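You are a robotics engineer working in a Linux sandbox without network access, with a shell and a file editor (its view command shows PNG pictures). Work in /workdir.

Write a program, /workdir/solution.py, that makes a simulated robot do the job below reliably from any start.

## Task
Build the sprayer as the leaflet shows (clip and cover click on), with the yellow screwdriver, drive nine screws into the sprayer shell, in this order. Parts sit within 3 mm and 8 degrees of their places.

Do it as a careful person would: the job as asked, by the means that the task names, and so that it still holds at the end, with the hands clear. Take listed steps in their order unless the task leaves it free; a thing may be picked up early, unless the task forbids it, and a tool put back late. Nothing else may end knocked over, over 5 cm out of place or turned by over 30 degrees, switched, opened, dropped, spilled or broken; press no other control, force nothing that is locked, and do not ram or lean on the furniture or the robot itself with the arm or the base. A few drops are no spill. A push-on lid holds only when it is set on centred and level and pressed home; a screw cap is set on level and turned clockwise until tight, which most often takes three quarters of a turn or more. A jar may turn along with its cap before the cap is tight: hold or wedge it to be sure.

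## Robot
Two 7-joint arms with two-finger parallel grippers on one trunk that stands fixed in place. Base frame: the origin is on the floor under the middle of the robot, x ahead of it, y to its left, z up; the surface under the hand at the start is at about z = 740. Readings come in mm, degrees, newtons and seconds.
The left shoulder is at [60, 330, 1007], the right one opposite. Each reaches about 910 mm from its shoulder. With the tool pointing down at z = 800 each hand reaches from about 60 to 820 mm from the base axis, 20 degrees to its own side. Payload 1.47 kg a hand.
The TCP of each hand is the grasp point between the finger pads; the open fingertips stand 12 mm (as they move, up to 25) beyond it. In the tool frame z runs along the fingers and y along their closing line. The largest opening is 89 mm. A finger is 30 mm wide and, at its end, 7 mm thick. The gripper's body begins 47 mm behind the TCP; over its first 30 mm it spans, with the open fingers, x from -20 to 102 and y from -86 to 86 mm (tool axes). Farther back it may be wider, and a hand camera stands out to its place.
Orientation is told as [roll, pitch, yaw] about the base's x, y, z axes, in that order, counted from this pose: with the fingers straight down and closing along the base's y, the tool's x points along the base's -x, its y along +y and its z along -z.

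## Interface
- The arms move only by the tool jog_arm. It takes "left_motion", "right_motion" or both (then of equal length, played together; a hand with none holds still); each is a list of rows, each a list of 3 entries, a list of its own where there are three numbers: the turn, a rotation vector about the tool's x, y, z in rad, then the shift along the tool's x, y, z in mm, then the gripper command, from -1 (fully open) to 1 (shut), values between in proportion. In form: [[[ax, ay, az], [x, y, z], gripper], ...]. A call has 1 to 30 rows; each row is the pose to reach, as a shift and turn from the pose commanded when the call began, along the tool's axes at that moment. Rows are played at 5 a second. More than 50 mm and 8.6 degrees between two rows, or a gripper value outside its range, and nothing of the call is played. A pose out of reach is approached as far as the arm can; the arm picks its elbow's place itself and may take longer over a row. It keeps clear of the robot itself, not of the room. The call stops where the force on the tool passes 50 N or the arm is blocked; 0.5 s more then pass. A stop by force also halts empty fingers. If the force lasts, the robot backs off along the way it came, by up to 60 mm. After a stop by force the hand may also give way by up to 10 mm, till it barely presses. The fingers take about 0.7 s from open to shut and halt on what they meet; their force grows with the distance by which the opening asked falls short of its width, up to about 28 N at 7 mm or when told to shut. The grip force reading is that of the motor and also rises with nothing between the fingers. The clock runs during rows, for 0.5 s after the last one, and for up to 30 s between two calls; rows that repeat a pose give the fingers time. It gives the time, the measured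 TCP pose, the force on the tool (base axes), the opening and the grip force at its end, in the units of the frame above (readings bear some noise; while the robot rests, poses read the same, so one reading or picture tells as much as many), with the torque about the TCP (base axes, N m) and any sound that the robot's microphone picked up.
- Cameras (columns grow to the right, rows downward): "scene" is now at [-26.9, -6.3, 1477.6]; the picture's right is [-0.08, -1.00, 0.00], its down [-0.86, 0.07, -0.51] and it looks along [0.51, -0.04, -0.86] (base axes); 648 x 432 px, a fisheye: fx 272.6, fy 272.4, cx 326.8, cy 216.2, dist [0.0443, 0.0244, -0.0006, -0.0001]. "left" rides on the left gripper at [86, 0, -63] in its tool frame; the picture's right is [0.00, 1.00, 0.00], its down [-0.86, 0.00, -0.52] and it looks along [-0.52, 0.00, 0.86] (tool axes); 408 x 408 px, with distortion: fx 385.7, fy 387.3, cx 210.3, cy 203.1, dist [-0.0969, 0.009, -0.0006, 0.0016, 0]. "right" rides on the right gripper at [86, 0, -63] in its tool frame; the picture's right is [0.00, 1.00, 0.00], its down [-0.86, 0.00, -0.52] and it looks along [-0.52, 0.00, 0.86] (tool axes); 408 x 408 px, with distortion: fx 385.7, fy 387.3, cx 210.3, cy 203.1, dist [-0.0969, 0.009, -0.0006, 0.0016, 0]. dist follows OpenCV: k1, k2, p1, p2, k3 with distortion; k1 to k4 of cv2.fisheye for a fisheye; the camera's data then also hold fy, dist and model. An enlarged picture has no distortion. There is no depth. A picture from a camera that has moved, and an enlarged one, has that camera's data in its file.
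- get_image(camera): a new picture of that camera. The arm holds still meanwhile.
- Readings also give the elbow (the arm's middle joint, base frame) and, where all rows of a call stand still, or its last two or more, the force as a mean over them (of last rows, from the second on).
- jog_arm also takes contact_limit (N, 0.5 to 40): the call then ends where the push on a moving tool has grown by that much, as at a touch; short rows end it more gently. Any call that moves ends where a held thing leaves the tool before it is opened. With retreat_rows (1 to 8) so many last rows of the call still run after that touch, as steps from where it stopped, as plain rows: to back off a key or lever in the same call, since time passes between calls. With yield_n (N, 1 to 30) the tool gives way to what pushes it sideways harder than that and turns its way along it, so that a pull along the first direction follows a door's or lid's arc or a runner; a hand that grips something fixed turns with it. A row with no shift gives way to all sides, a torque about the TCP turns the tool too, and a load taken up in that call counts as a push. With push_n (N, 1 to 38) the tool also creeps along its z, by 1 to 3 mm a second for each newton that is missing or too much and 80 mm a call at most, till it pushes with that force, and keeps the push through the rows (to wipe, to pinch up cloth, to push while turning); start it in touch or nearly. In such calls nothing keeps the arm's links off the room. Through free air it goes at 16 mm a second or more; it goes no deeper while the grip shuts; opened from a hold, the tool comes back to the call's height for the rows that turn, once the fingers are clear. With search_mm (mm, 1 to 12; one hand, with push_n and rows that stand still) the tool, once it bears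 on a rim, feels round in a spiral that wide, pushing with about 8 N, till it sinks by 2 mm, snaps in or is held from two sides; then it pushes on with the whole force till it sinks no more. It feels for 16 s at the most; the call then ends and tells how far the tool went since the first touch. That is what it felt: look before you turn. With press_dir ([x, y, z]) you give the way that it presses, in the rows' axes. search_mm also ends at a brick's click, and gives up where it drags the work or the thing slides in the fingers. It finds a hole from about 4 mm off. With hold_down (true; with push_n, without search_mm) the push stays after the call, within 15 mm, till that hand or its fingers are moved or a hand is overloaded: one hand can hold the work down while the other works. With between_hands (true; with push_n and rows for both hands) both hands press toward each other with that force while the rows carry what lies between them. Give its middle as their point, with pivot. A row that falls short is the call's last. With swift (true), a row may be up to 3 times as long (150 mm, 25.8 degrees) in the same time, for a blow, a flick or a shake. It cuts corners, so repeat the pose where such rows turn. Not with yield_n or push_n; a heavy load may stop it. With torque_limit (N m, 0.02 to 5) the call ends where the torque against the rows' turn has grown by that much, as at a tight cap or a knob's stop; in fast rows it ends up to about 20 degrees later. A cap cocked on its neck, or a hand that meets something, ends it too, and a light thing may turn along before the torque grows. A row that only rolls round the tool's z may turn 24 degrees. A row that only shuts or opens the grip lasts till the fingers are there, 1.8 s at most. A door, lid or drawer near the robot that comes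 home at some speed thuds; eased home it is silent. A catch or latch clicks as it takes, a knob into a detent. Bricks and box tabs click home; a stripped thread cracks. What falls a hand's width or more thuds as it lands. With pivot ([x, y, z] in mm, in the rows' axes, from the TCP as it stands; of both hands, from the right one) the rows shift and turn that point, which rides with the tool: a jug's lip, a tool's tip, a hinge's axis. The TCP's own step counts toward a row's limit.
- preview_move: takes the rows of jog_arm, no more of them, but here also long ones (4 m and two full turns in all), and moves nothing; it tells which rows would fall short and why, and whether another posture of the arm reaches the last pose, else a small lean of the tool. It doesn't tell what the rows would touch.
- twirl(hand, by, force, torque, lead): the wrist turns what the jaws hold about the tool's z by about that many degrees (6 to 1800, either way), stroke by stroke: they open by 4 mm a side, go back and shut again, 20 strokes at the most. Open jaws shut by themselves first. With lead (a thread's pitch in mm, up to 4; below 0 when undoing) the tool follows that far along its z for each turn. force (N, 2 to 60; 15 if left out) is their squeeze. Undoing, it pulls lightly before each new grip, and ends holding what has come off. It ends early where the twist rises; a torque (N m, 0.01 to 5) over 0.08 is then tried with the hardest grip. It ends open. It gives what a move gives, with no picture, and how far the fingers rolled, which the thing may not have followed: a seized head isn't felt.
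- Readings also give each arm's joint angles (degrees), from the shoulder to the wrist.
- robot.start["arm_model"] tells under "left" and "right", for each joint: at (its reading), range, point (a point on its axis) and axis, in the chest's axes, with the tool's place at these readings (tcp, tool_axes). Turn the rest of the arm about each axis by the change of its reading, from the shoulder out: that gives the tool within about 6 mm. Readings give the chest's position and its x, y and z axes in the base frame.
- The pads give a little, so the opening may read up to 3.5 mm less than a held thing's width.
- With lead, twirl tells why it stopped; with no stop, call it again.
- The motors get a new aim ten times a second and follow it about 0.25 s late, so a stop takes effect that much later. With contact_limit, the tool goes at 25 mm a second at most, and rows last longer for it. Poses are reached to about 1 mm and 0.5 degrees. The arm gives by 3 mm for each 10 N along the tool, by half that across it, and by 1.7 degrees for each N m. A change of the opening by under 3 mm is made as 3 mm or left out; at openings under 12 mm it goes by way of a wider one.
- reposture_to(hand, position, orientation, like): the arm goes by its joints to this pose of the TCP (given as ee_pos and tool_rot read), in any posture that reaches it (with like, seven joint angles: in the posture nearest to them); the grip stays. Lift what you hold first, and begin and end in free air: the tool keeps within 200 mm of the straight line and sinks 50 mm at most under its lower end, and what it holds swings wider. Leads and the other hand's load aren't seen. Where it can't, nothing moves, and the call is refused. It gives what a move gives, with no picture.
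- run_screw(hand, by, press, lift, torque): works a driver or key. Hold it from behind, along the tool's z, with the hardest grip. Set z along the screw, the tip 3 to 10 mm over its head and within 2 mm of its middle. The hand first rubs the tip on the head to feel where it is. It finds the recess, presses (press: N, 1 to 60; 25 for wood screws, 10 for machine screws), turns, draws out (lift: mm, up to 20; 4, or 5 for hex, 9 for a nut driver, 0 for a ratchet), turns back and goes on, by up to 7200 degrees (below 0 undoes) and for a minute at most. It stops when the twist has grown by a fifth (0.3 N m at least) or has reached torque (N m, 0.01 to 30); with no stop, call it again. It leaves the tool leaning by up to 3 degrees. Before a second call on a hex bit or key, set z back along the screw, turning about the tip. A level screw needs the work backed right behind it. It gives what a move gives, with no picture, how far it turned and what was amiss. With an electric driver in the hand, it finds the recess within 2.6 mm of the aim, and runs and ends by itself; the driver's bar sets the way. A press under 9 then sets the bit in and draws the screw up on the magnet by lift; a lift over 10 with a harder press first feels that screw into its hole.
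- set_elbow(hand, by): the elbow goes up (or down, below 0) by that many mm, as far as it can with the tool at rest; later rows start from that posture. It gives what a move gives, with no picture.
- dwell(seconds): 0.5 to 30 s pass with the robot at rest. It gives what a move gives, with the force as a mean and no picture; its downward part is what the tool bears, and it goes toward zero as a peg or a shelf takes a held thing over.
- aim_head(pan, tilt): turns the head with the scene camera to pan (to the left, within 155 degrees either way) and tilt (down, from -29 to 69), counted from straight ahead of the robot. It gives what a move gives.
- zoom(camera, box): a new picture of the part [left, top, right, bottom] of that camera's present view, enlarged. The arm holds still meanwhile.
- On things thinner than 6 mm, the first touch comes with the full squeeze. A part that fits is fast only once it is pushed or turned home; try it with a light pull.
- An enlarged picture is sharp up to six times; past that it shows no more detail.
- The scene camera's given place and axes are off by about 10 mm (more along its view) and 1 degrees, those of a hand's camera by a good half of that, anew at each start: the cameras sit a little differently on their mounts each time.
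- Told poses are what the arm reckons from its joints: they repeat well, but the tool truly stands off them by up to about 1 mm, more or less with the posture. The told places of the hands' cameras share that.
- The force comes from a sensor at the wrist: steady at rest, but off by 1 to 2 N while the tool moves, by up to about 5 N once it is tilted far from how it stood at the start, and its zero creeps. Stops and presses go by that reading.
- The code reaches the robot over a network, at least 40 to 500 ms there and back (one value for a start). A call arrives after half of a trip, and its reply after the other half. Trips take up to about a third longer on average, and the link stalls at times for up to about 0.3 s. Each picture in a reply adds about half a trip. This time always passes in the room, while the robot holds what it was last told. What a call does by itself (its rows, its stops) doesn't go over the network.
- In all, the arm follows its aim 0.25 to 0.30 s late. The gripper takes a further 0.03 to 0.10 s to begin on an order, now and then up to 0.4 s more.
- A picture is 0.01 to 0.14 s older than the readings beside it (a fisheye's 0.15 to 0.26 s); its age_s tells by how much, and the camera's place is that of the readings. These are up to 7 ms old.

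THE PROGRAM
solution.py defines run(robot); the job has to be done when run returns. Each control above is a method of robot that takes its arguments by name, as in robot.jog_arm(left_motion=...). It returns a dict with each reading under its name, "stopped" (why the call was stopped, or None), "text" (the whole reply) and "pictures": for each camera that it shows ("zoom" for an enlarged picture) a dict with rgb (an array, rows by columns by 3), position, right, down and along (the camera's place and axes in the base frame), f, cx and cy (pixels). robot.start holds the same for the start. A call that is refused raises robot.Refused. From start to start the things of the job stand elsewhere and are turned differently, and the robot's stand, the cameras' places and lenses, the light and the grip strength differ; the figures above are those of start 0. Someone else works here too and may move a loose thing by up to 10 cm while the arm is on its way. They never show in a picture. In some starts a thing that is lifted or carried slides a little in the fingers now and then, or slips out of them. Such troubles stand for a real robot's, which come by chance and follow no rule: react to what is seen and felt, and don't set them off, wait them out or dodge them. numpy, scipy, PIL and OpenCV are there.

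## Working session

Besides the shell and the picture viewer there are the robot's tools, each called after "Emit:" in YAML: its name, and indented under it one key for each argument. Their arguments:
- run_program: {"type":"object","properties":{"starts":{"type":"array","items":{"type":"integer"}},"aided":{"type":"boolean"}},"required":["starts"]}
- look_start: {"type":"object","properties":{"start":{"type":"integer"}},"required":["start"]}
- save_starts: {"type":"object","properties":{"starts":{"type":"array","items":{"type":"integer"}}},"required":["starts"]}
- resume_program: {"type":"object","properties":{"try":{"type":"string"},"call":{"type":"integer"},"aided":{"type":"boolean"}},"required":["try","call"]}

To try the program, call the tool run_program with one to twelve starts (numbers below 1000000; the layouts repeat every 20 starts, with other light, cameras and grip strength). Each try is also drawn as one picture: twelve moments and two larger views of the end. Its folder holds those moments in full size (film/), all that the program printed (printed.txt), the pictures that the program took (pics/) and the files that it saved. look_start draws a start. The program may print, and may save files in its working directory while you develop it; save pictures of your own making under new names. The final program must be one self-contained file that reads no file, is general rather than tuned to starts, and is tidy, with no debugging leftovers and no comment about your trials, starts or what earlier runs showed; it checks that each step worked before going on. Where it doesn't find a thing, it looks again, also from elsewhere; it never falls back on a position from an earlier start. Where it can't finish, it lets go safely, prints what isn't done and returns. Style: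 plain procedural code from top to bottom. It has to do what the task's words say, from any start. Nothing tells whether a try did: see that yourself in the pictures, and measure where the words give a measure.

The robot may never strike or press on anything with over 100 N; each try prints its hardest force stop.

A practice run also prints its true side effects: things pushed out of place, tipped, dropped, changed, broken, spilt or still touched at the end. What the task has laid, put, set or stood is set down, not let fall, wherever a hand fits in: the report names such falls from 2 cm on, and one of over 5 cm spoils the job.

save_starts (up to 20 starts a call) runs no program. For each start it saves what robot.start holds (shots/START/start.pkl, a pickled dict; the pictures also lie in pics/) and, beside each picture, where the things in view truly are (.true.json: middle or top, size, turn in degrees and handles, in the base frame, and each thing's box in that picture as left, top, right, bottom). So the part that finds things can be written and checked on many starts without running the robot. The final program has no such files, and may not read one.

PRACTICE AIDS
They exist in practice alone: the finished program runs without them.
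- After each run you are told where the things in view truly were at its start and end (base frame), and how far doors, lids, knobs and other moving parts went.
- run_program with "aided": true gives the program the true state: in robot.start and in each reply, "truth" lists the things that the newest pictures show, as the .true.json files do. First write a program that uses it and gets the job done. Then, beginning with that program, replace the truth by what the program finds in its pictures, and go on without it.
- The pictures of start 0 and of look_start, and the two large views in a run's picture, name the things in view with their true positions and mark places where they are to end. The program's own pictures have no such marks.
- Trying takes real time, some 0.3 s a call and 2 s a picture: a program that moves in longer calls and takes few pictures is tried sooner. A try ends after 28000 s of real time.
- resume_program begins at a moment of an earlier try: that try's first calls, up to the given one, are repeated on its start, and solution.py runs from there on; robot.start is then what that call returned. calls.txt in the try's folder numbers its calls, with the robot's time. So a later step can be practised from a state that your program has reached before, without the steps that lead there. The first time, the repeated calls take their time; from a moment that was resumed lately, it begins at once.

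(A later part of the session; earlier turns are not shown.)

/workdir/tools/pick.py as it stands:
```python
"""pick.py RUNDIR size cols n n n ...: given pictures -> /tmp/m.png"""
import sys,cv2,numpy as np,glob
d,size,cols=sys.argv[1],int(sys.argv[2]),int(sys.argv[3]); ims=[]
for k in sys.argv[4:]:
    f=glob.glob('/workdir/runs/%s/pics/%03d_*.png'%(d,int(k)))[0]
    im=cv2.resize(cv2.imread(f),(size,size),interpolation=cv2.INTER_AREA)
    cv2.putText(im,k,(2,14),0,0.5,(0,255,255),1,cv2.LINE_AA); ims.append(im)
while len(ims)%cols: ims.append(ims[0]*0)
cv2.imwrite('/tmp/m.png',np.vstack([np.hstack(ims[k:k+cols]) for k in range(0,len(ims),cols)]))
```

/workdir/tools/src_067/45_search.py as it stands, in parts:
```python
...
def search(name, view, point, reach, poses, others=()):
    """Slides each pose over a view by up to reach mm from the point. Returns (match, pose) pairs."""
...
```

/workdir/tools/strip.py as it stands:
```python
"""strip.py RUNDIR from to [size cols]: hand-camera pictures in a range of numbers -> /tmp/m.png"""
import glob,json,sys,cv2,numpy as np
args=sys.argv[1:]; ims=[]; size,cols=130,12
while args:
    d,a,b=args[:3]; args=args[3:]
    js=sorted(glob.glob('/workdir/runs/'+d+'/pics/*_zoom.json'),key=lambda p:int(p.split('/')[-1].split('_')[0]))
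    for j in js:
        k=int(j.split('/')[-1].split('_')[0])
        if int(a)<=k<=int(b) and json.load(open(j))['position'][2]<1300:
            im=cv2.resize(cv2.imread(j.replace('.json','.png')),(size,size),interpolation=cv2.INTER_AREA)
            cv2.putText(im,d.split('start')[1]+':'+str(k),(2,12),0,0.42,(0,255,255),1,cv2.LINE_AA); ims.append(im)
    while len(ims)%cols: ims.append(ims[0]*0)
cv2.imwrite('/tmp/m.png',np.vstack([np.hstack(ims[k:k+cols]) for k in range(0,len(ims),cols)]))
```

View /tmp/m.png

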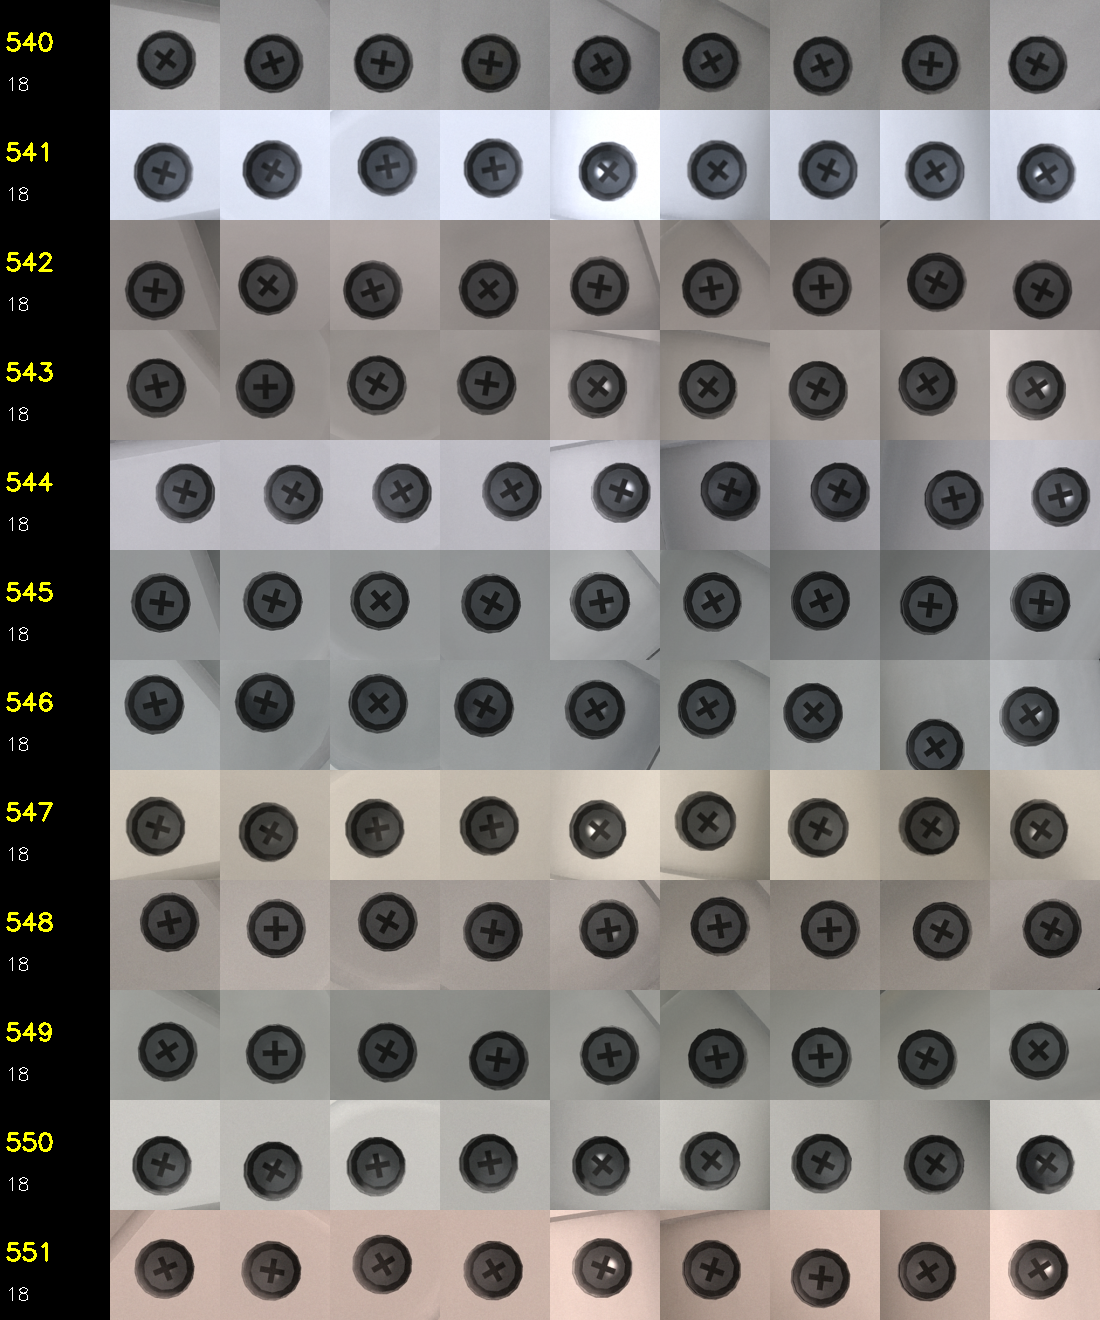

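View /tmp/n.png

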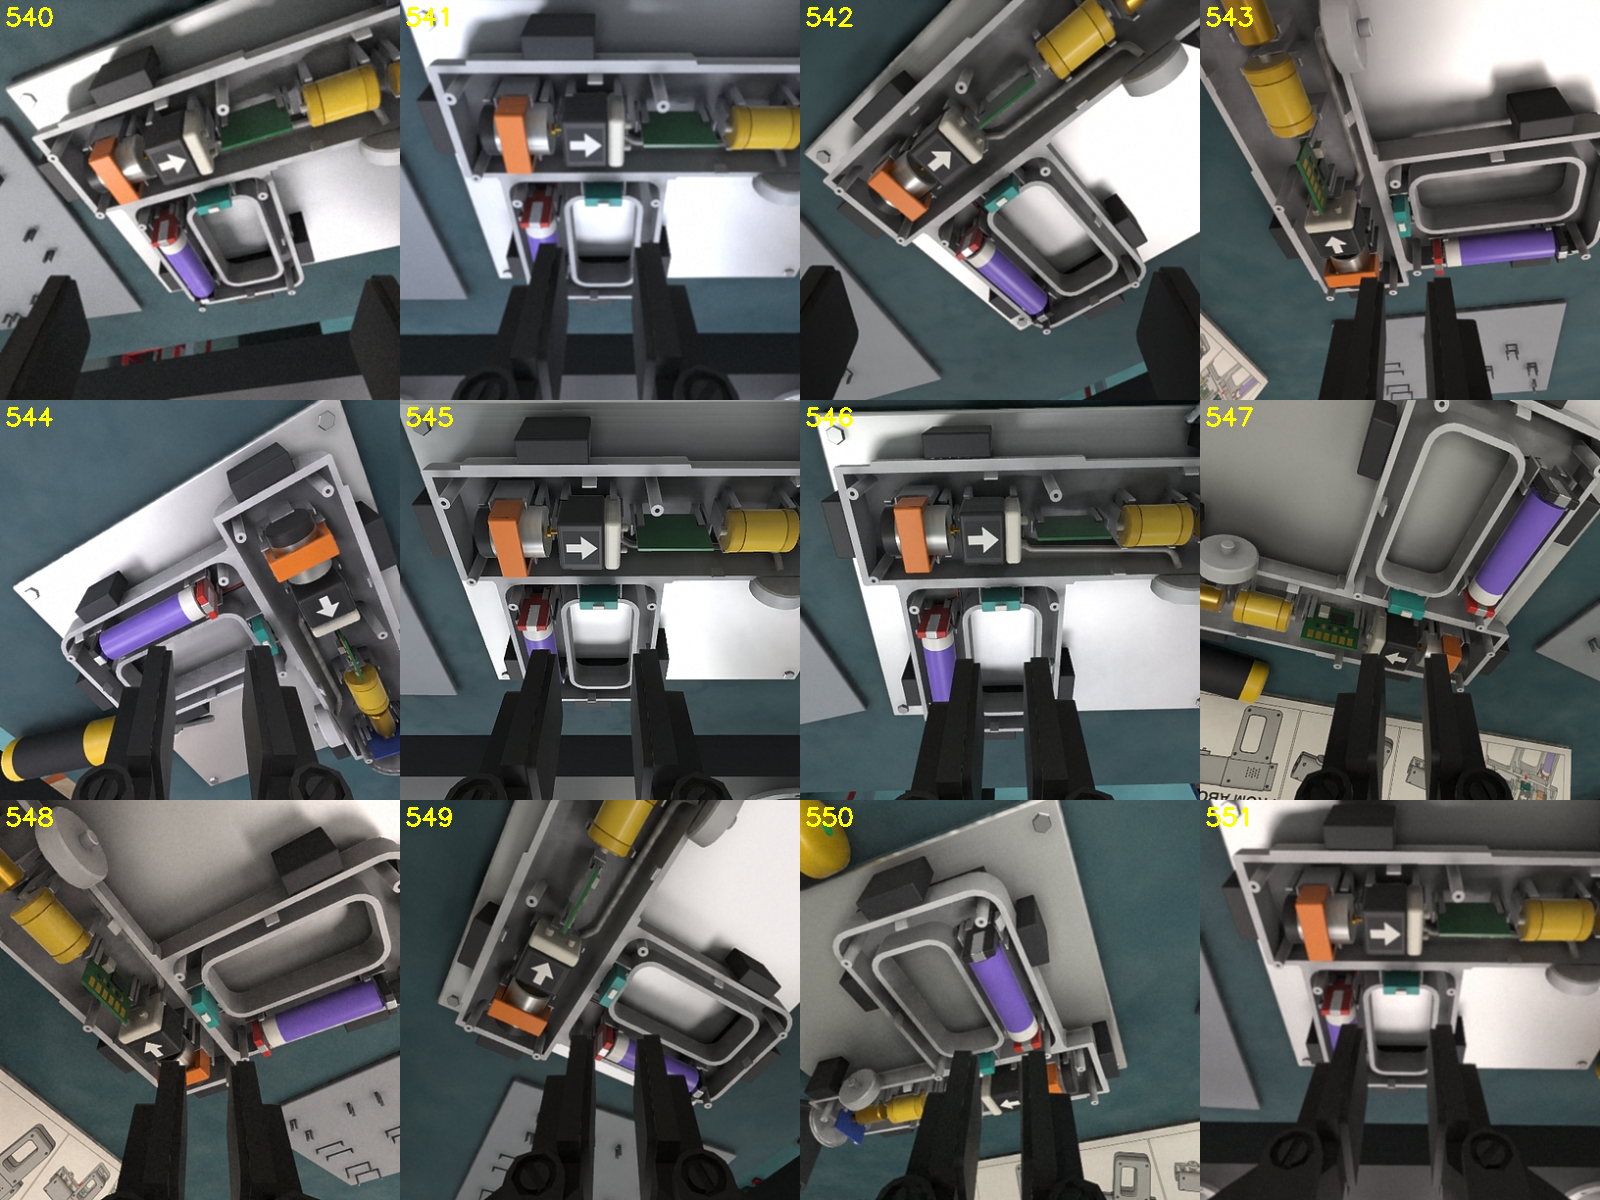

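View /tmp/end075.png

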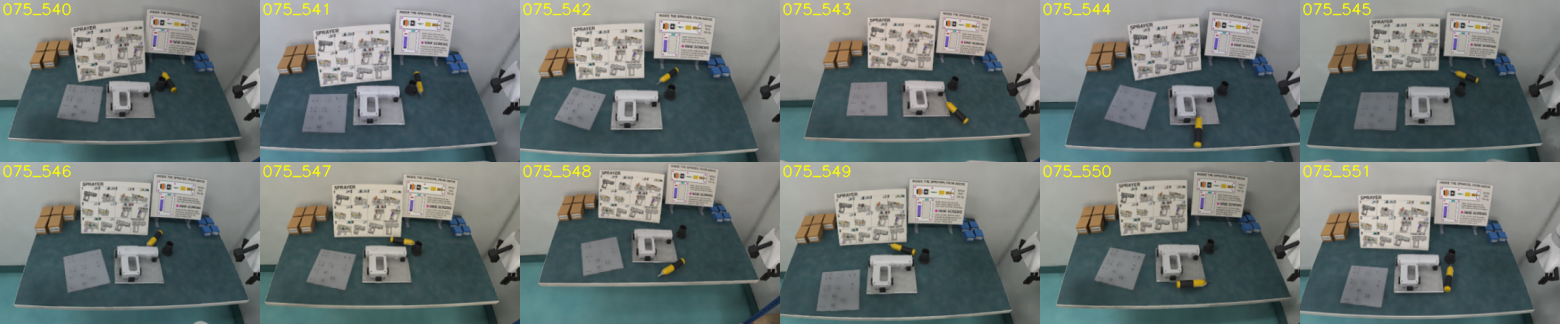

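```bash
cd /workdir && python tools/strip.py 075_start540 385 600 075_start542 560 720 && cp /tmp/m.png /tmp/s1.png; python tools/strip.py 075_start548 108 480 && cp /tmp/m.png /tmp/s2.png
```

```text
(no output)
```

View /tmp/s1.png

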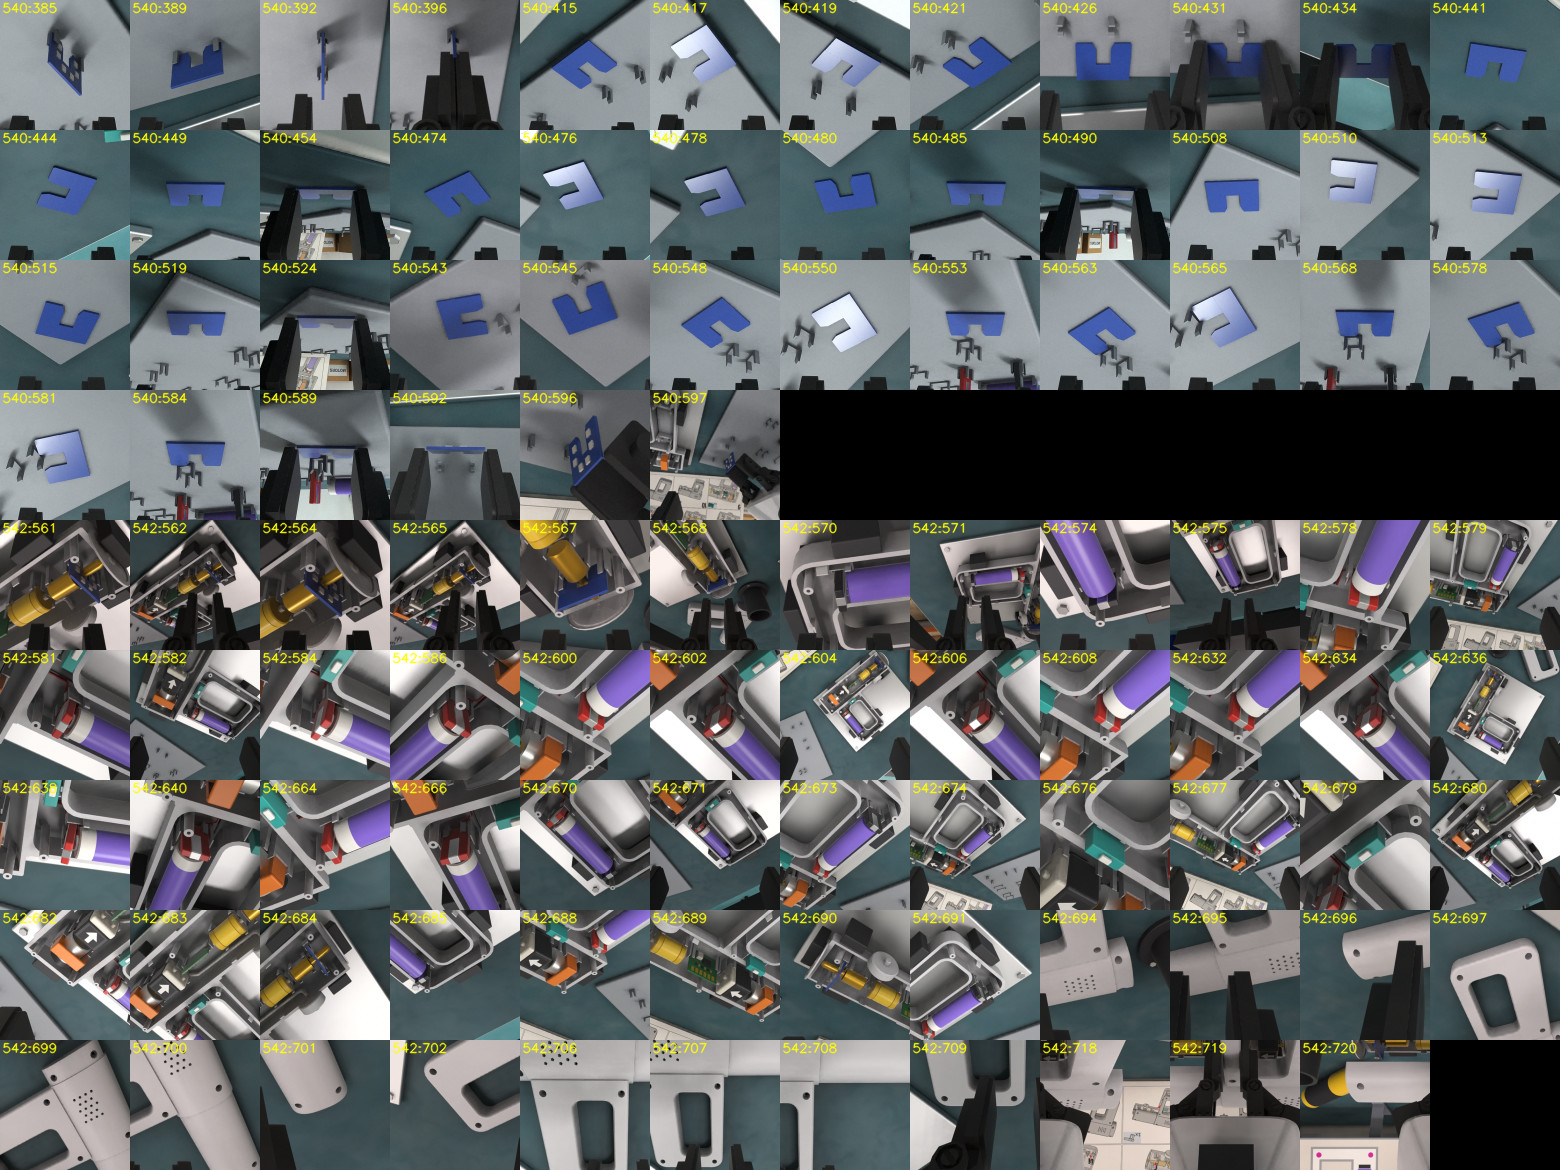

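View /tmp/s2.png

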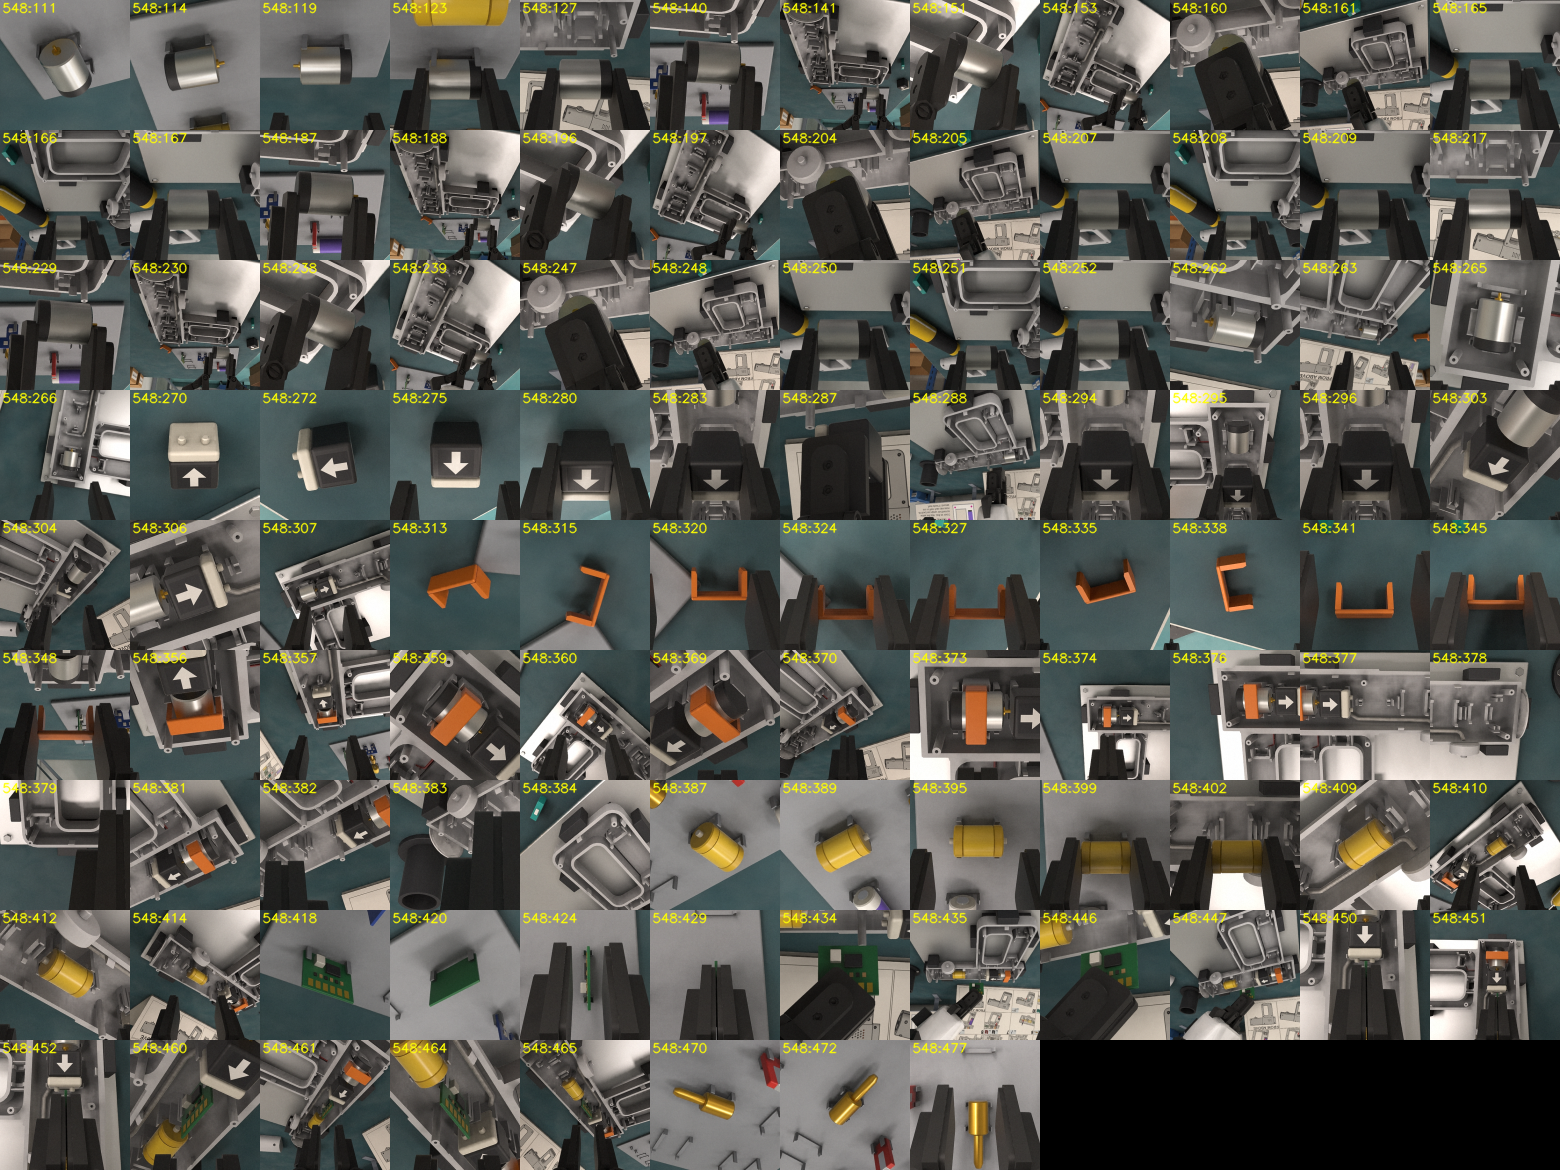

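```bash
cd /workdir; cat src/80_run.py; grep -n "^def " src/70_steps.py src/50_bench.py src/45_search.py src/40_fit.py
```

```text
# ---------------------------------------------------------------- the job

def persist(step, *arguments):
    """Repeats a step for as long as it answers no or runs into trouble, after which the hands are first got clear."""
    reason, troubled, patience = "it did not come out right", False, 16
    while patience > 0:
        patience -= 1
        try:
            if troubled:
                recover()
            troubled = False
            if step(*arguments) in (None, True):
                return
        except Exception as trouble:
            say("TROUBLE", trouble, state["reply"]["t"], "" if isinstance(trouble, Trouble) else "BUG " + traceback.format_exc())
            reason, troubled = trouble, True
            patience -= 5 * isinstance(trouble, Missing)
    raise Trouble(reason)


def take_step(name):
    """Does one step of the leaflet, with the checks that belong before it."""
    if name == "screws":
        persist(drive_screws)
    elif name in SEATS:
        if name == "cover":
            for part in UNLATCHED:
                persist(check_part, part)
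        if name in ("filter", "cover"):
            persist(refit_shell)
        persist(fit_part, name)
    elif not in_seat("shell"):
        persist(refit_nest)
        persist(fit_part, "shell")
        state["things"]["shell"] = levelled(state["things"]["shell"])
        persist(refit_shell)


def run(robot):
    """Builds the sprayer, drives its screws and leaves the hands clear."""
    steps = ["shell", *SEATS, "screws"]
    try:
        begin(robot)
        persist(calibrate)
        persist(take_stock)
        for name in steps:
            checkpoint(name)
            take_step(name)
            state["done"].append(name)
    except Trouble as trouble:
        say("FAILED", trouble)
        print(f"Stopped: {trouble}. Not done: {', '.join(name for name in steps if name not in state['done'])}.")
    try:
        persist(recover)
    except Trouble as trouble:
        say("FAILED", trouble)
        print(f"The hands could not be got clear: {trouble}.")
    say("DONE", state["done"][-1:], state["reply"]["t"], time.process_time())
src/70_steps.py:5:def close_views(hand, name, pose):
src/70_steps.py:12:def anchored(views):
src/70_steps.py:22:def viewpoints(hand, point, distance, tilts):
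src/70_steps.py:33:def best_pair(hand, poses, sights, costs):
src/70_steps.py:42:def visit(name, pose, hand=None):
src/70_steps.py:61:def views_of(name, pose, hand=None, correct=list):
src/70_steps.py:66:def look_down(point, distance, field):
src/70_steps.py:82:def settle(name, pose, views, freedom=(4, 4, 8, 4, 4, 2)):
src/70_steps.py:89:def grounded(name, pose):
src/70_steps.py:99:def fit_near(name, believed, views):
src/70_steps.py:116:def right_way_round(name, pose, views):
src/70_steps.py:126:def inspect(name):
src/70_steps.py:146:def rough_places(name, views, near):
src/70_steps.py:156:def guesses(name, near):
src/70_steps.py:168:def sightings(name):
src/70_steps.py:190:def refit_shell():
src/70_steps.py:199:def refit_nest():
src/70_steps.py:214:def load_pose(hand):
src/70_steps.py:218:def holds_on(hand):
src/70_steps.py:223:def check_grip(hand):
src/70_steps.py:228:def held_as(hand, pose, planned):
src/70_steps.py:235:def glance(hand):
src/70_steps.py:252:def arm_balls(pose, elbow):
src/70_steps.py:259:def watch_points(name):
src/70_steps.py:266:def watch_places(hand, held, elbow):
src/70_steps.py:283:def show_poses(hand):
src/70_steps.py:297:def watch_views(hand):
src/70_steps.py:321:def fit_load(hand, views):
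src/70_steps.py:343:def measure_hold(hand):
src/70_steps.py:372:def lower(hand, goal, limit, step=5):
src/70_steps.py:379:def lift(hand, by):
src/70_steps.py:384:def pick(name, carry):
src/70_steps.py:420:def release(hand):
src/70_steps.py:433:def aims(hand, hover, tolerance):
src/70_steps.py:453:def clicked():
src/70_steps.py:458:def wriggle(hand, goal):
src/70_steps.py:470:def place(hand, goal, snug, drop=0):
src/70_steps.py:491:def over_open_bench(hand):
src/70_steps.py:499:def let_go(hand):
src/70_steps.py:518:def recover():
src/70_steps.py:529:def press(name, point, force):
src/70_steps.py:545:def click_on(name):
src/70_steps.py:554:def seat_fit(name, seat, views):
src/70_steps.py:565:def sits(name, hand=None):
src/70_steps.py:576:def fit_part(name):
src/70_steps.py:594:def check_part(name):
src/70_steps.py:601:def look_into(well):
src/70_steps.py:623:def empty_wells():
src/70_steps.py:634:def drive_screw(hand, well, yaw):
src/70_steps.py:658:def level_over_cover(hand, yaw):
src/70_steps.py:666:def drive_screws():
src/50_bench.py:8:def fill(grid, cells, value):
src/50_bench.py:12:def map_cells():
src/50_bench.py:16:def colour_chart(views, colour, height):
src/50_bench.py:25:def stencil(pieces, yaw):
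src/50_bench.py:33:def peak(chart, height, yaw):
src/50_bench.py:38:def find_nest(views):
src/50_bench.py:51:def leaflet_heights(paper):
src/50_bench.py:62:def map_bench(views):
src/50_bench.py:93:def on_bench(point):
src/50_bench.py:98:def drawn_out(name, pose):
src/50_bench.py:103:def heights(centre, reach, cell, without=()):
src/50_bench.py:115:def widened(chart, by):
src/50_bench.py:120:def height_at(chart, points):
src/50_bench.py:126:def clearance(chart, poses, points):
src/50_bench.py:136:def skin(xs, ys, zs, step):
src/50_bench.py:144:def finger_points(width, opening):
src/50_bench.py:154:def body_points(opening):
src/50_bench.py:162:def headroom(poses, points, without=(), margin=7):
src/50_bench.py:169:def room_for(hand, poses, margin=7):
src/50_bench.py:179:def neighbours(name, pose):
src/50_bench.py:190:def support_level(point):
src/50_bench.py:201:def unrolled(name, pose):
src/50_bench.py:210:def merit_of(name, pose, views, freedom, reaches):
src/50_bench.py:219:def best_fit(name, views, point, reach, lies, level=None):
src/50_bench.py:231:def tumbled_fit(name, views, point, reach):
src/50_bench.py:243:def places_of(name, views, near=None, level=None):
src/50_bench.py:264:def place_board(board, views):
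src/50_bench.py:273:def note_place(name, views, level=None):
src/50_bench.py:280:def take_stock():
src/45_search.py:8:def cut_out(view, point, field, density):
src/45_search.py:17:def paint(bodies, view, low, high):
src/45_search.py:25:def colour_maps(pieces, view):
src/45_search.py:31:def colour_match(pieces, pose, view, maps, slide, others=()):
src/45_search.py:53:def span(name):
src/45_search.py:57:def resting(name, lie, point, level):
src/45_search.py:62:def search(name, view, point, reach, poses, others=()):
src/45_search.py:74:def ranked(pairs):
src/45_search.py:78:def search_in_depth(name, views, point, reach, poses):
src/45_search.py:89:def distinct(name, pairs, count):
src/45_search.py:98:def judge(name, pose, views, others=()):
src/45_search.py:107:def covered(view, bodies):
src/45_search.py:116:def accounted_for(view, colour):
src/45_search.py:122:def changes_in(views):
src/45_search.py:134:def colour_spots(name, views):
src/40_fit.py:12:def ramp(values, zero, one):
src/40_fit.py:16:def likeness(rgb, colour):
src/40_fit.py:28:def tip_reach(opening):
src/40_fit.py:37:def gripper_at(pose, opening):
src/40_fit.py:42:def fingers_in(view):
src/40_fit.py:47:def outline(pieces, pose, view, others):
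src/40_fit.py:66:def edge_offsets(view, points, across, colours, reach):
src/40_fit.py:92:def refine(pieces, pose, views, freedom, others=(), reaches=WIDE[1:], axes=np.eye(4)):
src/40_fit.py:120:def marks_offset(name, view, pose):
src/40_fit.py:139:def find_wells(view, point):
src/40_fit.py:149:def find_marks(name, view, point):
src/40_fit.py:154:def fit_marks(name, pose, views, freedom):
```

```bash
cd /workdir && sed -n 1,190p src/70_steps.py; sed -n 550,602p src/70_steps.py; sed -n 95,108p src/45_search.py; sed -n 28,52p src/45_search.py; sed -n 1,27p src/40_fit.py; grep -n "UNLATCHED" src/*.py
```

```text
# ---------------------------------------------------------------- looking closely

def close_views(hand, name, pose):
    """Enlarged pictures of a thing by a hand's camera from where that is."""
    if name in MARKS:
        return [keep(view, name) for view in look_at_bosses(hand, pose)]
    return [keep(look(hand, pose[:3, 3], span(name) * 1.25 + 36), name)]


def anchored(views):
    """The views that a hand has just taken, shifted so that the housing in the nest shows just where it is known to be."""
    name = "cover" if "cover" in state["done"] else "shell"
    if name not in state["things"]:
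        return views
    pose = state["things"][name]
    offset = marks_offset(name, keep(look(views[0]["camera"], pose[:3, 3], 260), "anchor"), pose)
    return [dict(view, pose=shift(-offset) @ view["pose"]) for view in views]


def viewpoints(hand, point, distance, tilts):
    """Tool poses from which the hand's camera looks at a point, the camera's poses, and their costs."""
    poses = np.array([viewpoint(hand, point, distance + extra, yaw, tilt)
                      for extra in (0, 90) for tilt in tilts for yaw in range(0, 360, 20)])
    ease = postures(hand, poses)[1]
    room = headroom(poses, np.vstack([body_points(89), finger_points(20, 89)[::9] + [0, 0, 25]]))
    sights = poses @ state[hand]["mount"]
    far = np.linalg.norm(sights[:, :3, 3] - point, axis=1) / distance
    return poses, sights, np.where((ease > 0.05) & (room > 10), 3 * (far - 1) + (1 - ease) ** 2, np.inf)


def best_pair(hand, poses, sights, costs):
    """Two of the viewpoints with a good angle between them and little turning of the wrist: their cost and their indices."""
    apart = np.degrees(np.arccos(np.clip(sights[:, :3, 2] @ sights[:, :3, 2].T, -1, 1)))
    roll = postures(hand, poses)[0][:, 6]
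    pairs = (costs + np.abs(roll - reading(hand, "joint angles")[6]) / 500)[:, None] + costs + np.abs(roll[:, None] - roll) / 500
    pairs += 5 * ramp(apart, 55, 0)
    return pairs.min(), list(np.unravel_index(pairs.argmin(), pairs.shape))


def visit(name, pose, hand=None):
    """Takes a camera to two sides of a thing in turn and yields its hand: the given one if it gets there well.

    A circuit board is not looked at edge on, and the green one, once it has fallen, from the side with the chips.
    """
    options = {}
    for each in HANDS:
        poses, sights, costs = viewpoints(each, pose[:3, 3], max(200, 1.35 * span(name)), (31, 15, 0, -12, -24))
        facing = sights[:, :3, 2] @ pose[:3, :3] @ GRIPS[name][0][0]
        unclear = ramp(facing if name == "green" and name in state["lost"] else np.abs(facing), 0.33, 0.1) * (name in SLABS)
        cost, pair = best_pair(each, poses, sights, costs + ramp(sights[:, 2, 2], -0.7, -0.5) + 2 * unclear)
        options[each] = cost, poses[pair]
    hand = min(HANDS, key=lambda each: options[each][0] - 2 * (each == hand))
    park(other(hand))
    for station in options[hand][1] if np.isfinite(options[hand][0]) else ():
        travel(hand, station)
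        yield hand


def views_of(name, pose, hand=None, correct=list):
    """Close pictures of a thing from two sides, each set with the given correction; none where no camera gets near."""
    return [view for each in visit(name, pose, hand) for view in correct(close_views(each, name, pose))]


def look_down(point, distance, field):
    """A picture of a point from straight above, or from as near to that as a hand gets; None where none gets there."""
    options = []
    for hand in HANDS:
        poses, sights, costs = viewpoints(hand, point, distance, (31, 15, 0))
        costs += np.abs(postures(hand, poses)[0][:, 6] - reading(hand, "joint angles")[6]) / 200 + 20 * np.hypot(*sights[:, :2, 2].T)
        options.append((costs.min() + gap(tool(hand), shift(point))[0] / 300, hand, poses[costs.argmin()]))
    cost, hand, pose = min(options, key=lambda option: option[0])
    if not np.isfinite(cost):
        return None
    park(other(hand))
    set_opening(hand, 89)
    travel(hand, pose)
    return keep(look(hand, point, field), "down")


def settle(name, pose, views, freedom=(4, 4, 8, 4, 4, 2)):
    """Fits a thing that is near the given pose. Returns the merit, 2 at the very best, and the pose."""
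    if name in MARKS:
        return fit_marks(name, pose, views, np.array(freedom, float))
    return merit_of(name, pose, views, freedom, WIDE[1:])


def grounded(name, pose):
    """The pose with the thing set exactly on the bench or in its cradle, where it is within the error of the pictures from there."""
    for lie in LIES[name]:
        flat = shift(pose[:3, 3]) @ swing(pose[:3, :3] @ lie[2, :3], Z) @ shift(-pose[:3, 3]) @ pose
        flat = resting(name, flat, pose[:3, 3], support_level(pose[:3, 3]) + 2 * (name in state["cradled"]))
        if gap(flat, pose)[0] < 1.1 and gap(flat, pose)[1] < 2.5:
            return flat
    return pose


def fit_near(name, believed, views):
    """The merit and the pose of a thing that lies about where it is believed to, but perhaps quite differently."""
    point, reach = believed[:3, 3], max(15, 0.25 * span(name))
    fits = [settle(name, believed, views)]
    if name in MARKS:
        fits += [settle(name, raised(believed, up), views, (15, 15, 8, 15, 15, 15)) for up in (0, -12, 25, 50) if fits[0][0] < 2]
        return ranked(fits)[0]
    fits.append(settle(name, search(name, views[0], point, 10, [believed], neighbours(name, believed))[0][1], views))
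    if name not in state["cradled"] and (name != "driver" or ranked(fits)[0][0] < 1.4):
        fits.append(best_fit(name, views, point, reach, LIES[name]))
    if ranked(fits)[0][0] < (1.3 if name in state["cradled"] else 1.65):
        merit, pose = tumbled_fit(name, views, point, reach + 5)
        say("   tumbled", merit, "against", ranked(fits)[0][0])
        fits.append((merit - 0.05, pose))
    return ranked(fits)[0]


def right_way_round(name, pose, views):
    """Of the poses that look nearly like the given one, that which suits the views best when each is taken by itself."""
    if name not in LOOKALIKES:
        return pose
    poses = [pose] + [pose @ step for step in LOOKALIKES[name]]
    best = np.argmax([sum(merit_of(name, each, [view], [2] * 6, WIDE[2:])[0] for view in views) for each in poses])
    if best: say("   TURNED", name, best)
    return settle(name, poses[best], views)[1] if best else pose


def inspect(name):
    """Finds out exactly how a thing lies, where it is believed to be or close by. Returns whether it is there.

    Glare can wash out a thing's colour, so a poorer likeness will do once a whole search for it has failed.
    """
    for _ in range(2):
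        believed = state["things"][name]
        views = views_of(name, believed)
        if not views:
            return False
        merit, pose = fit_near(name, believed, views)
        say("inspect", name, views[0]["camera"], merit, pose[:3, 3], ypr_(pose), "moved", np.array(gap(believed, pose)), "ground", np.array(gap(pose, grounded(name, pose))), truth_of(name))
        views[0]["fit"], views[0]["believed"], views[0]["things"], views[0]["truth"] = pose, believed, dict(state["things"]), TRUTH.get(NAMES.get(name))
        if merit > 0.9:
            state["things"][name] = grounded(name, right_way_round(name, pose, views))
        if merit < 0.9 or (gap(believed, pose) < np.array([10, 45 if name in SLABS else 360])).all():
            break
    return merit > (0.95 if name in state["missing"] else 1.1)


def rough_places(name, views, near):
    """Rough poses of a thing that was lost at a point, by its colours in some views; those about that point first."""
    chart = widened(heights(near, 310, 2), 4)
    spots = [(point, view) for point, view in colour_spots(name, views)
             if np.linalg.norm(point - near) < 300 and height_at(chart, point) < TABLE + 75][:5]
    points = [on_level(view, project(view, point), min(height_at(chart, point), TABLE + 35) + 8) for point, view in spots]
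    say("  spots", name, views[0]["camera"], np.array(points), "near", near)
    return [shift(point) for point in sorted(points, key=lambda point: np.linalg.norm((point - near)[:2]) > 100 + span(name))]


def guesses(name, near):
    """Yields poses at which to look for a thing: where the bench has changed, about where it last was, and then all over."""
    nest = state["things"]["nest"][:3, 3]
    for point in [nest] if near is None else [on_bench(near), nest]:
        if name not in HANDLES:
            yield from rough_places(name, changes_in([keep(view, "survey") for view in survey()]), point)[:3]
        view = look_down(point * [1, 1, 0] + [0, 0, TABLE], 380, 400)
        if view:
            yield from places_by_marks(name, [view], 9) if name in MARKS else rough_places(name, [view], point)
        yield from places_of(name, survey(), near)


def sightings(name):
    """Looks for a thing where it is believed to be, then wherever it may have got to. Yields its pose whenever it shows closely."""
    things = state["things"]
    if name in things and inspect(name):
        yield things[name]
    if name in state["cradled"]:
        before = things.get(name)
        take_stock()
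        if name in things and (before is None or gap(before, things[name])[0] > 5) and inspect(name):
            yield things[name]
        state["cradled"].discard(name)
    if name in things:
        state["lost"][name] = things.pop(name)[:3, 3]
    for pose in guesses(name, state["lost"].get(name)):
        things[name] = pose
        if inspect(name):
            yield things[name]
        del things[name]
    state["missing"].add(name)
    raise Missing(f"the {name} was not found where it can be grasped")


def refit_shell():
            return
    raise Trouble(f"the {name} does not click")


def seat_fit(name, seat, views):
    """The merit and the pose of a part in its seat, or close by where that fits the views clearly better."""
    merit, pose = settle(name, seat, views, (4, 4, 4, 3, 3, 3))
    fits = [(merit, raised(pose, max(0, seat[2, 3] - pose[2, 3])))]
    if name not in MARKS:
        fits.append(merit_of(name, seat, views, (1, 1, 1, 0.5, 0.5, 0.3), WIDE[3:]))
        merit, pose = settle(name, search_in_depth(name, views, seat[:3, 3], 12, [seat])[0][1], views, (8, 8, 8, 3, 3, 3))
        fits.append((merit - 0.2, pose))
    return ranked(fits)[0]


def sits(name, hand=None):
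    """Looks whether a part is in its seat. Where it shows beside that, its pose is noted."""
    seat = min(seats_of(name), key=lambda seat: gap(seat, state["things"][name])[1])
    views = views_of(name, seat, hand, list if name in MARKS else anchored)
    merit, pose = seat_fit(name, seat, views)
    say(" seated", name, views[0]["camera"], merit, (inverse(seat) @ pose)[:3, 3], ypr_(inverse(seat) @ pose))
    there = merit > 0.8 and is_at(name, seat, pose)
    state["things"][name] = seat if there or merit <= 0.8 else pose
    return there


def fit_part(name):
    """Takes a part one carry further. Returns whether it is then in its seat."""
    carry = next(filter(None, (in_seat(name) or plan(name) for _ in sightings(name))))
    if not in_seat(name):
        hand = carry["hand"]
        say(" plan", name, hand, carry["final"], carry["cost"], carry["width"], carry["drop"], "hold", carry["hold"][:3, 3], carry["hold"][:3, 2],
            "tool z", (state["things"][name] @ carry["hold"])[:3, 2], "goal", carry["goal"][:3, 3], carry["goal"][2, :3])
        pick(name, carry)
        lead_in = shift(COVER_LEAD_IN if name == "cover" and carry["final"] else [0, 0, 0])
        place(hand, carry["goal"] @ lead_in, carry["final"] or name in SLABS, carry["drop"])
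        if not carry["final"] or not sits(name, hand):
            return False
    if name in PRESS_POINTS:
        click_on(name)
        return sits(name)
    return True


def check_part(name):
    """Looks whether a part is still in its seat, and puts it in anew if not. Returns whether it is then there."""
    return in_seat(name) and sits(name) or fit_part(name)


# ---------------------------------------------------------------- the screws

def look_into(well):
    """Looks straight down a well. Returns where its mouth is, and whether it has its screw.
    return chosen


def judge(name, pose, views, others=()):
    """How well the colours of a thing at a pose match the views."""
    matches = []
    for view in views:
        small = cut_out(view, pose[:3, 3], 1.8 * span(name) + 20, min(np.clip(70 / span(name), 0.6, 2.5), scale_at(view, pose[:3, 3])))
        matches.append(colour_match(SHAPES[name], pose, small, colour_maps(SHAPES[name], small), 0, list(others) + fingers_in(view))[0])
    return np.mean(matches)


def covered(view, bodies):
    """The pixels of a view that lie on or close to one of the (pieces, pose) bodies."""
    return {colour: (like, 1 - 0.7 * like.mean()) for colour, like in maps.items()}


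def colour_match(pieces, pose, view, maps, slide, others=()):
    """How well a model's colours match a view, at best 1, when it is slid by up to so many pixels; and that slide."""
    pixels = project(view, apply(pose, corners_of(pieces)))
    size = np.array(view["rgb"].shape[1::-1])
    low = np.clip(pixels.min(0).astype(int) - 3, slide, size - slide)
    high = np.clip(pixels.max(0).astype(int) + 5, slide, size - slide)
    if (high - low).min() < 3:
        return -1.0, np.zeros(2)
    painted = paint([(pieces, pose), *others], view, low, high)
    score, most = 0.0, 1e-6
    for colour, (like, rare) in maps.items():
        inside = (painted == colour).astype(np.float32)
        around = cv2.dilate(inside, np.ones((5, 5))) * (painted == "")
        window = like[low[1] - slide:high[1] + slide, low[0] - slide:high[0] + slide]
        mask = inside - around * rare ** 2
        score = score + cv2.matchTemplate(window, mask.astype(np.float32), cv2.TM_CCORR) - inside.sum() * (1 - rare)
        score = score - (inside.sum() - cv2.matchTemplate(window, inside, cv2.TM_CCORR)) * 0.5
        most += inside.sum() * rare
    row, column = np.unravel_index(score.argmax(), score.shape)
    return score.max() / most, np.array([column, row]) - slide




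# ---------------------------------------------------------------- fitting a model to pictures

# Hue, its spread, and the least saturation. They allow for overexposure, which pales a colour and turns yellow greenish.
HUES = {"red": (0, 11, 0.4), "orange": (24, 8, 0.45), "brass": (41, 9, 0.4), "yellow": (54, 16, 0.45), "green": (137, 18, 0.2),
        "teal": (175, 7, 0.48), "table": (190, 16, 0.18), "blue": (227, 14, 0.26), "purple": (260, 16, 0.3)}
# The brightness at which a grey begins to count, and from which it counts in full.
GREYS = {"light": (0.27, 0.4), "steel": (0.18, 0.26)}


def ramp(values, zero, one):
    return np.clip((values - zero) / (one - zero), 0, 1)


def likeness(rgb, colour):
    """How much each pixel looks like a colour, from 0 to 1."""
    hue, saturation, value = cv2.split(cv2.cvtColor(rgb / np.float32(255), cv2.COLOR_RGB2HSV))
    if colour in GREYS:
        return ramp(value, *GREYS[colour]) * ramp(saturation, 0.3, 0.18)
    if colour == "black":
        return np.maximum(ramp(value, 0.2, 0.13) * ramp(saturation, 0.7, 0.5), ramp(value, 0.42, 0.3) * ramp(saturation, 0.25, 0.15))
    middle, width, least = HUES[colour]
    vivid = ramp(saturation, 0.75 * least, 1.15 * least)
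    return ramp(np.abs((hue - middle + 180) % 360 - 180), 1.5 * width, 0.8 * width) * vivid * ramp(value, 0.04, 0.1)


src/15_models.py:64:UNLATCHED = [name for name in SEATS if name not in ("motor", "clip", "cover")]
src/80_run.py:29:            for part in UNLATCHED:
```

```bash
cd /workdir && python tools/pick.py 075_start542 300 4 578 581 584 586 600 602 664 666
```

```text
(no output)
```

View /tmp/m.png

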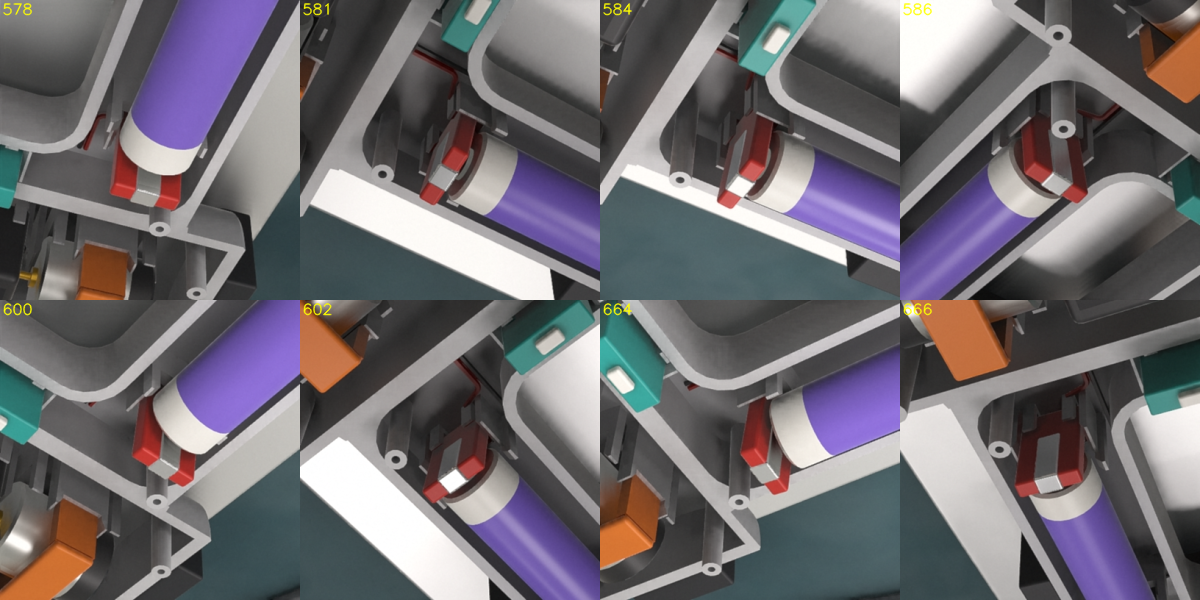

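```bash
cd /workdir && grep -n -A8 "^def is_at\|^def in_seat\|^def merit_of\|^def neighbours" src/*.py | cut -c1-200; python - <<'E'
import glob,re,collections
import numpy as np
rows=collections.defaultdict(list)
for f in sorted(glob.glob('/workdir/runs/0[4-7]*/out.txt')):
    L=open(f).read().splitlines()
    seen=False
    for l in L:
        if 'seated cell' in l: seen=True
        m=re.search(r'seated (\w+) (\w+) (\S+) \[(.*?)\] \[(.*?)\]',l)
        if m and seen:
            rows[m[1]].append((float(m[3]),np.array(m[4].split(),float),np.array(m[5].split(),float),f.split('/')[-2]))
for n,r in rows.items():
    me=np.array([x[0] for x in r]); d=np.array([np.linalg.norm(x[1]) for x in r]); a=np.array([np.abs(x[2]).max() for x in r])
    print(n,len(r),'merit pct',np.percentile(me,[0,2,10,50]).round(2),'dist',np.percentile(d,[50,90,98,100]).round(1),'ang',np.percentile(a,[50,90,98,100]).round(1))
for n in ('red','black'):
  for x in sorted(rows[n],key=lambda x:x[0])[:5]+sorted(rows[n],key=lambda x:-np.linalg.norm(x[1]))[:5]: print(n,x)
E
```

```text
src/50_bench.py:179:def neighbours(name, pose):
src/50_bench.py-180-    """The pieces of other things that may hide a thing at a pose, as bodies for casting rays."""
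src/50_bench.py-181-    bodies = []
src/50_bench.py-182-    for thing, where in state["things"].items():
src/50_bench.py-183-        middle, reach = apply(inverse(where), pose[:3, 3]), span(name) / 2 + 20
src/50_bench.py-184-        pieces = [piece for piece in SHAPES[thing] if thing != name and (
src/50_bench.py-185-            np.abs(np.clip(middle, piece["corners"].min(0), piece["corners"].max(0)) - middle)[:2] < reach).all()]
src/50_bench.py-186-        bodies += [(pieces, where)] if pieces else []
src/50_bench.py-187-    return bodies
--
src/50_bench.py:210:def merit_of(name, pose, views, freedom, reaches):
src/50_bench.py-211-    """Fits a thing to the views from a pose. Returns the merit, 2 at the very best, and the fitted pose."""
src/50_bench.py-212-    others = neighbours(name, pose)
src/50_bench.py-213-    pose, share = refine(SHAPES[name], pose, views, np.array(freedom, float), others, reaches)
src/50_bench.py-214-    lowest = min(apply(pose, corners_of(SHAPES[name])), key=lambda corner: corner[2])
src/50_bench.py-215-    sunk = min(support_level(pose[:3, 3]), support_level(lowest)) - lowest[2]
src/50_bench.py-216-    return share + judge(name, pose, views, others) - 0.1 * max(0, sunk - 1.5), unrolled(name, pose)
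src/50_bench.py-217-
src/50_bench.py-218-
--
src/60_plan.py:148:def is_at(name, seat, pose):
src/60_plan.py-149-    distance, angle = gap(seat, pose)
src/60_plan.py-150-    return distance < 2.5 and angle < min(7, 380 / span(name))
src/60_plan.py-151-
src/60_plan.py-152-
src/60_plan.py:153:def in_seat(name):
src/60_plan.py-154-    return name in state["things"] and any(is_at(name, seat, state["things"][name]) for seat in seats_of(name))
src/60_plan.py-155-
src/60_plan.py-156-
src/60_plan.py-157-def holds_into(name, start, goals, memory):
src/60_plan.py-158-    return [option for goal in goals for option in holds_for(name, [(start, False), (goal, True)], memory)]
src/60_plan.py-159-
src/60_plan.py-160-
src/60_plan.py-161-def in_cradle(name, lie):Traceback (most recent call last):
  File "<stdin>", line 11, in <module>
ValueError: could not convert string to float: '-0.11,'
```

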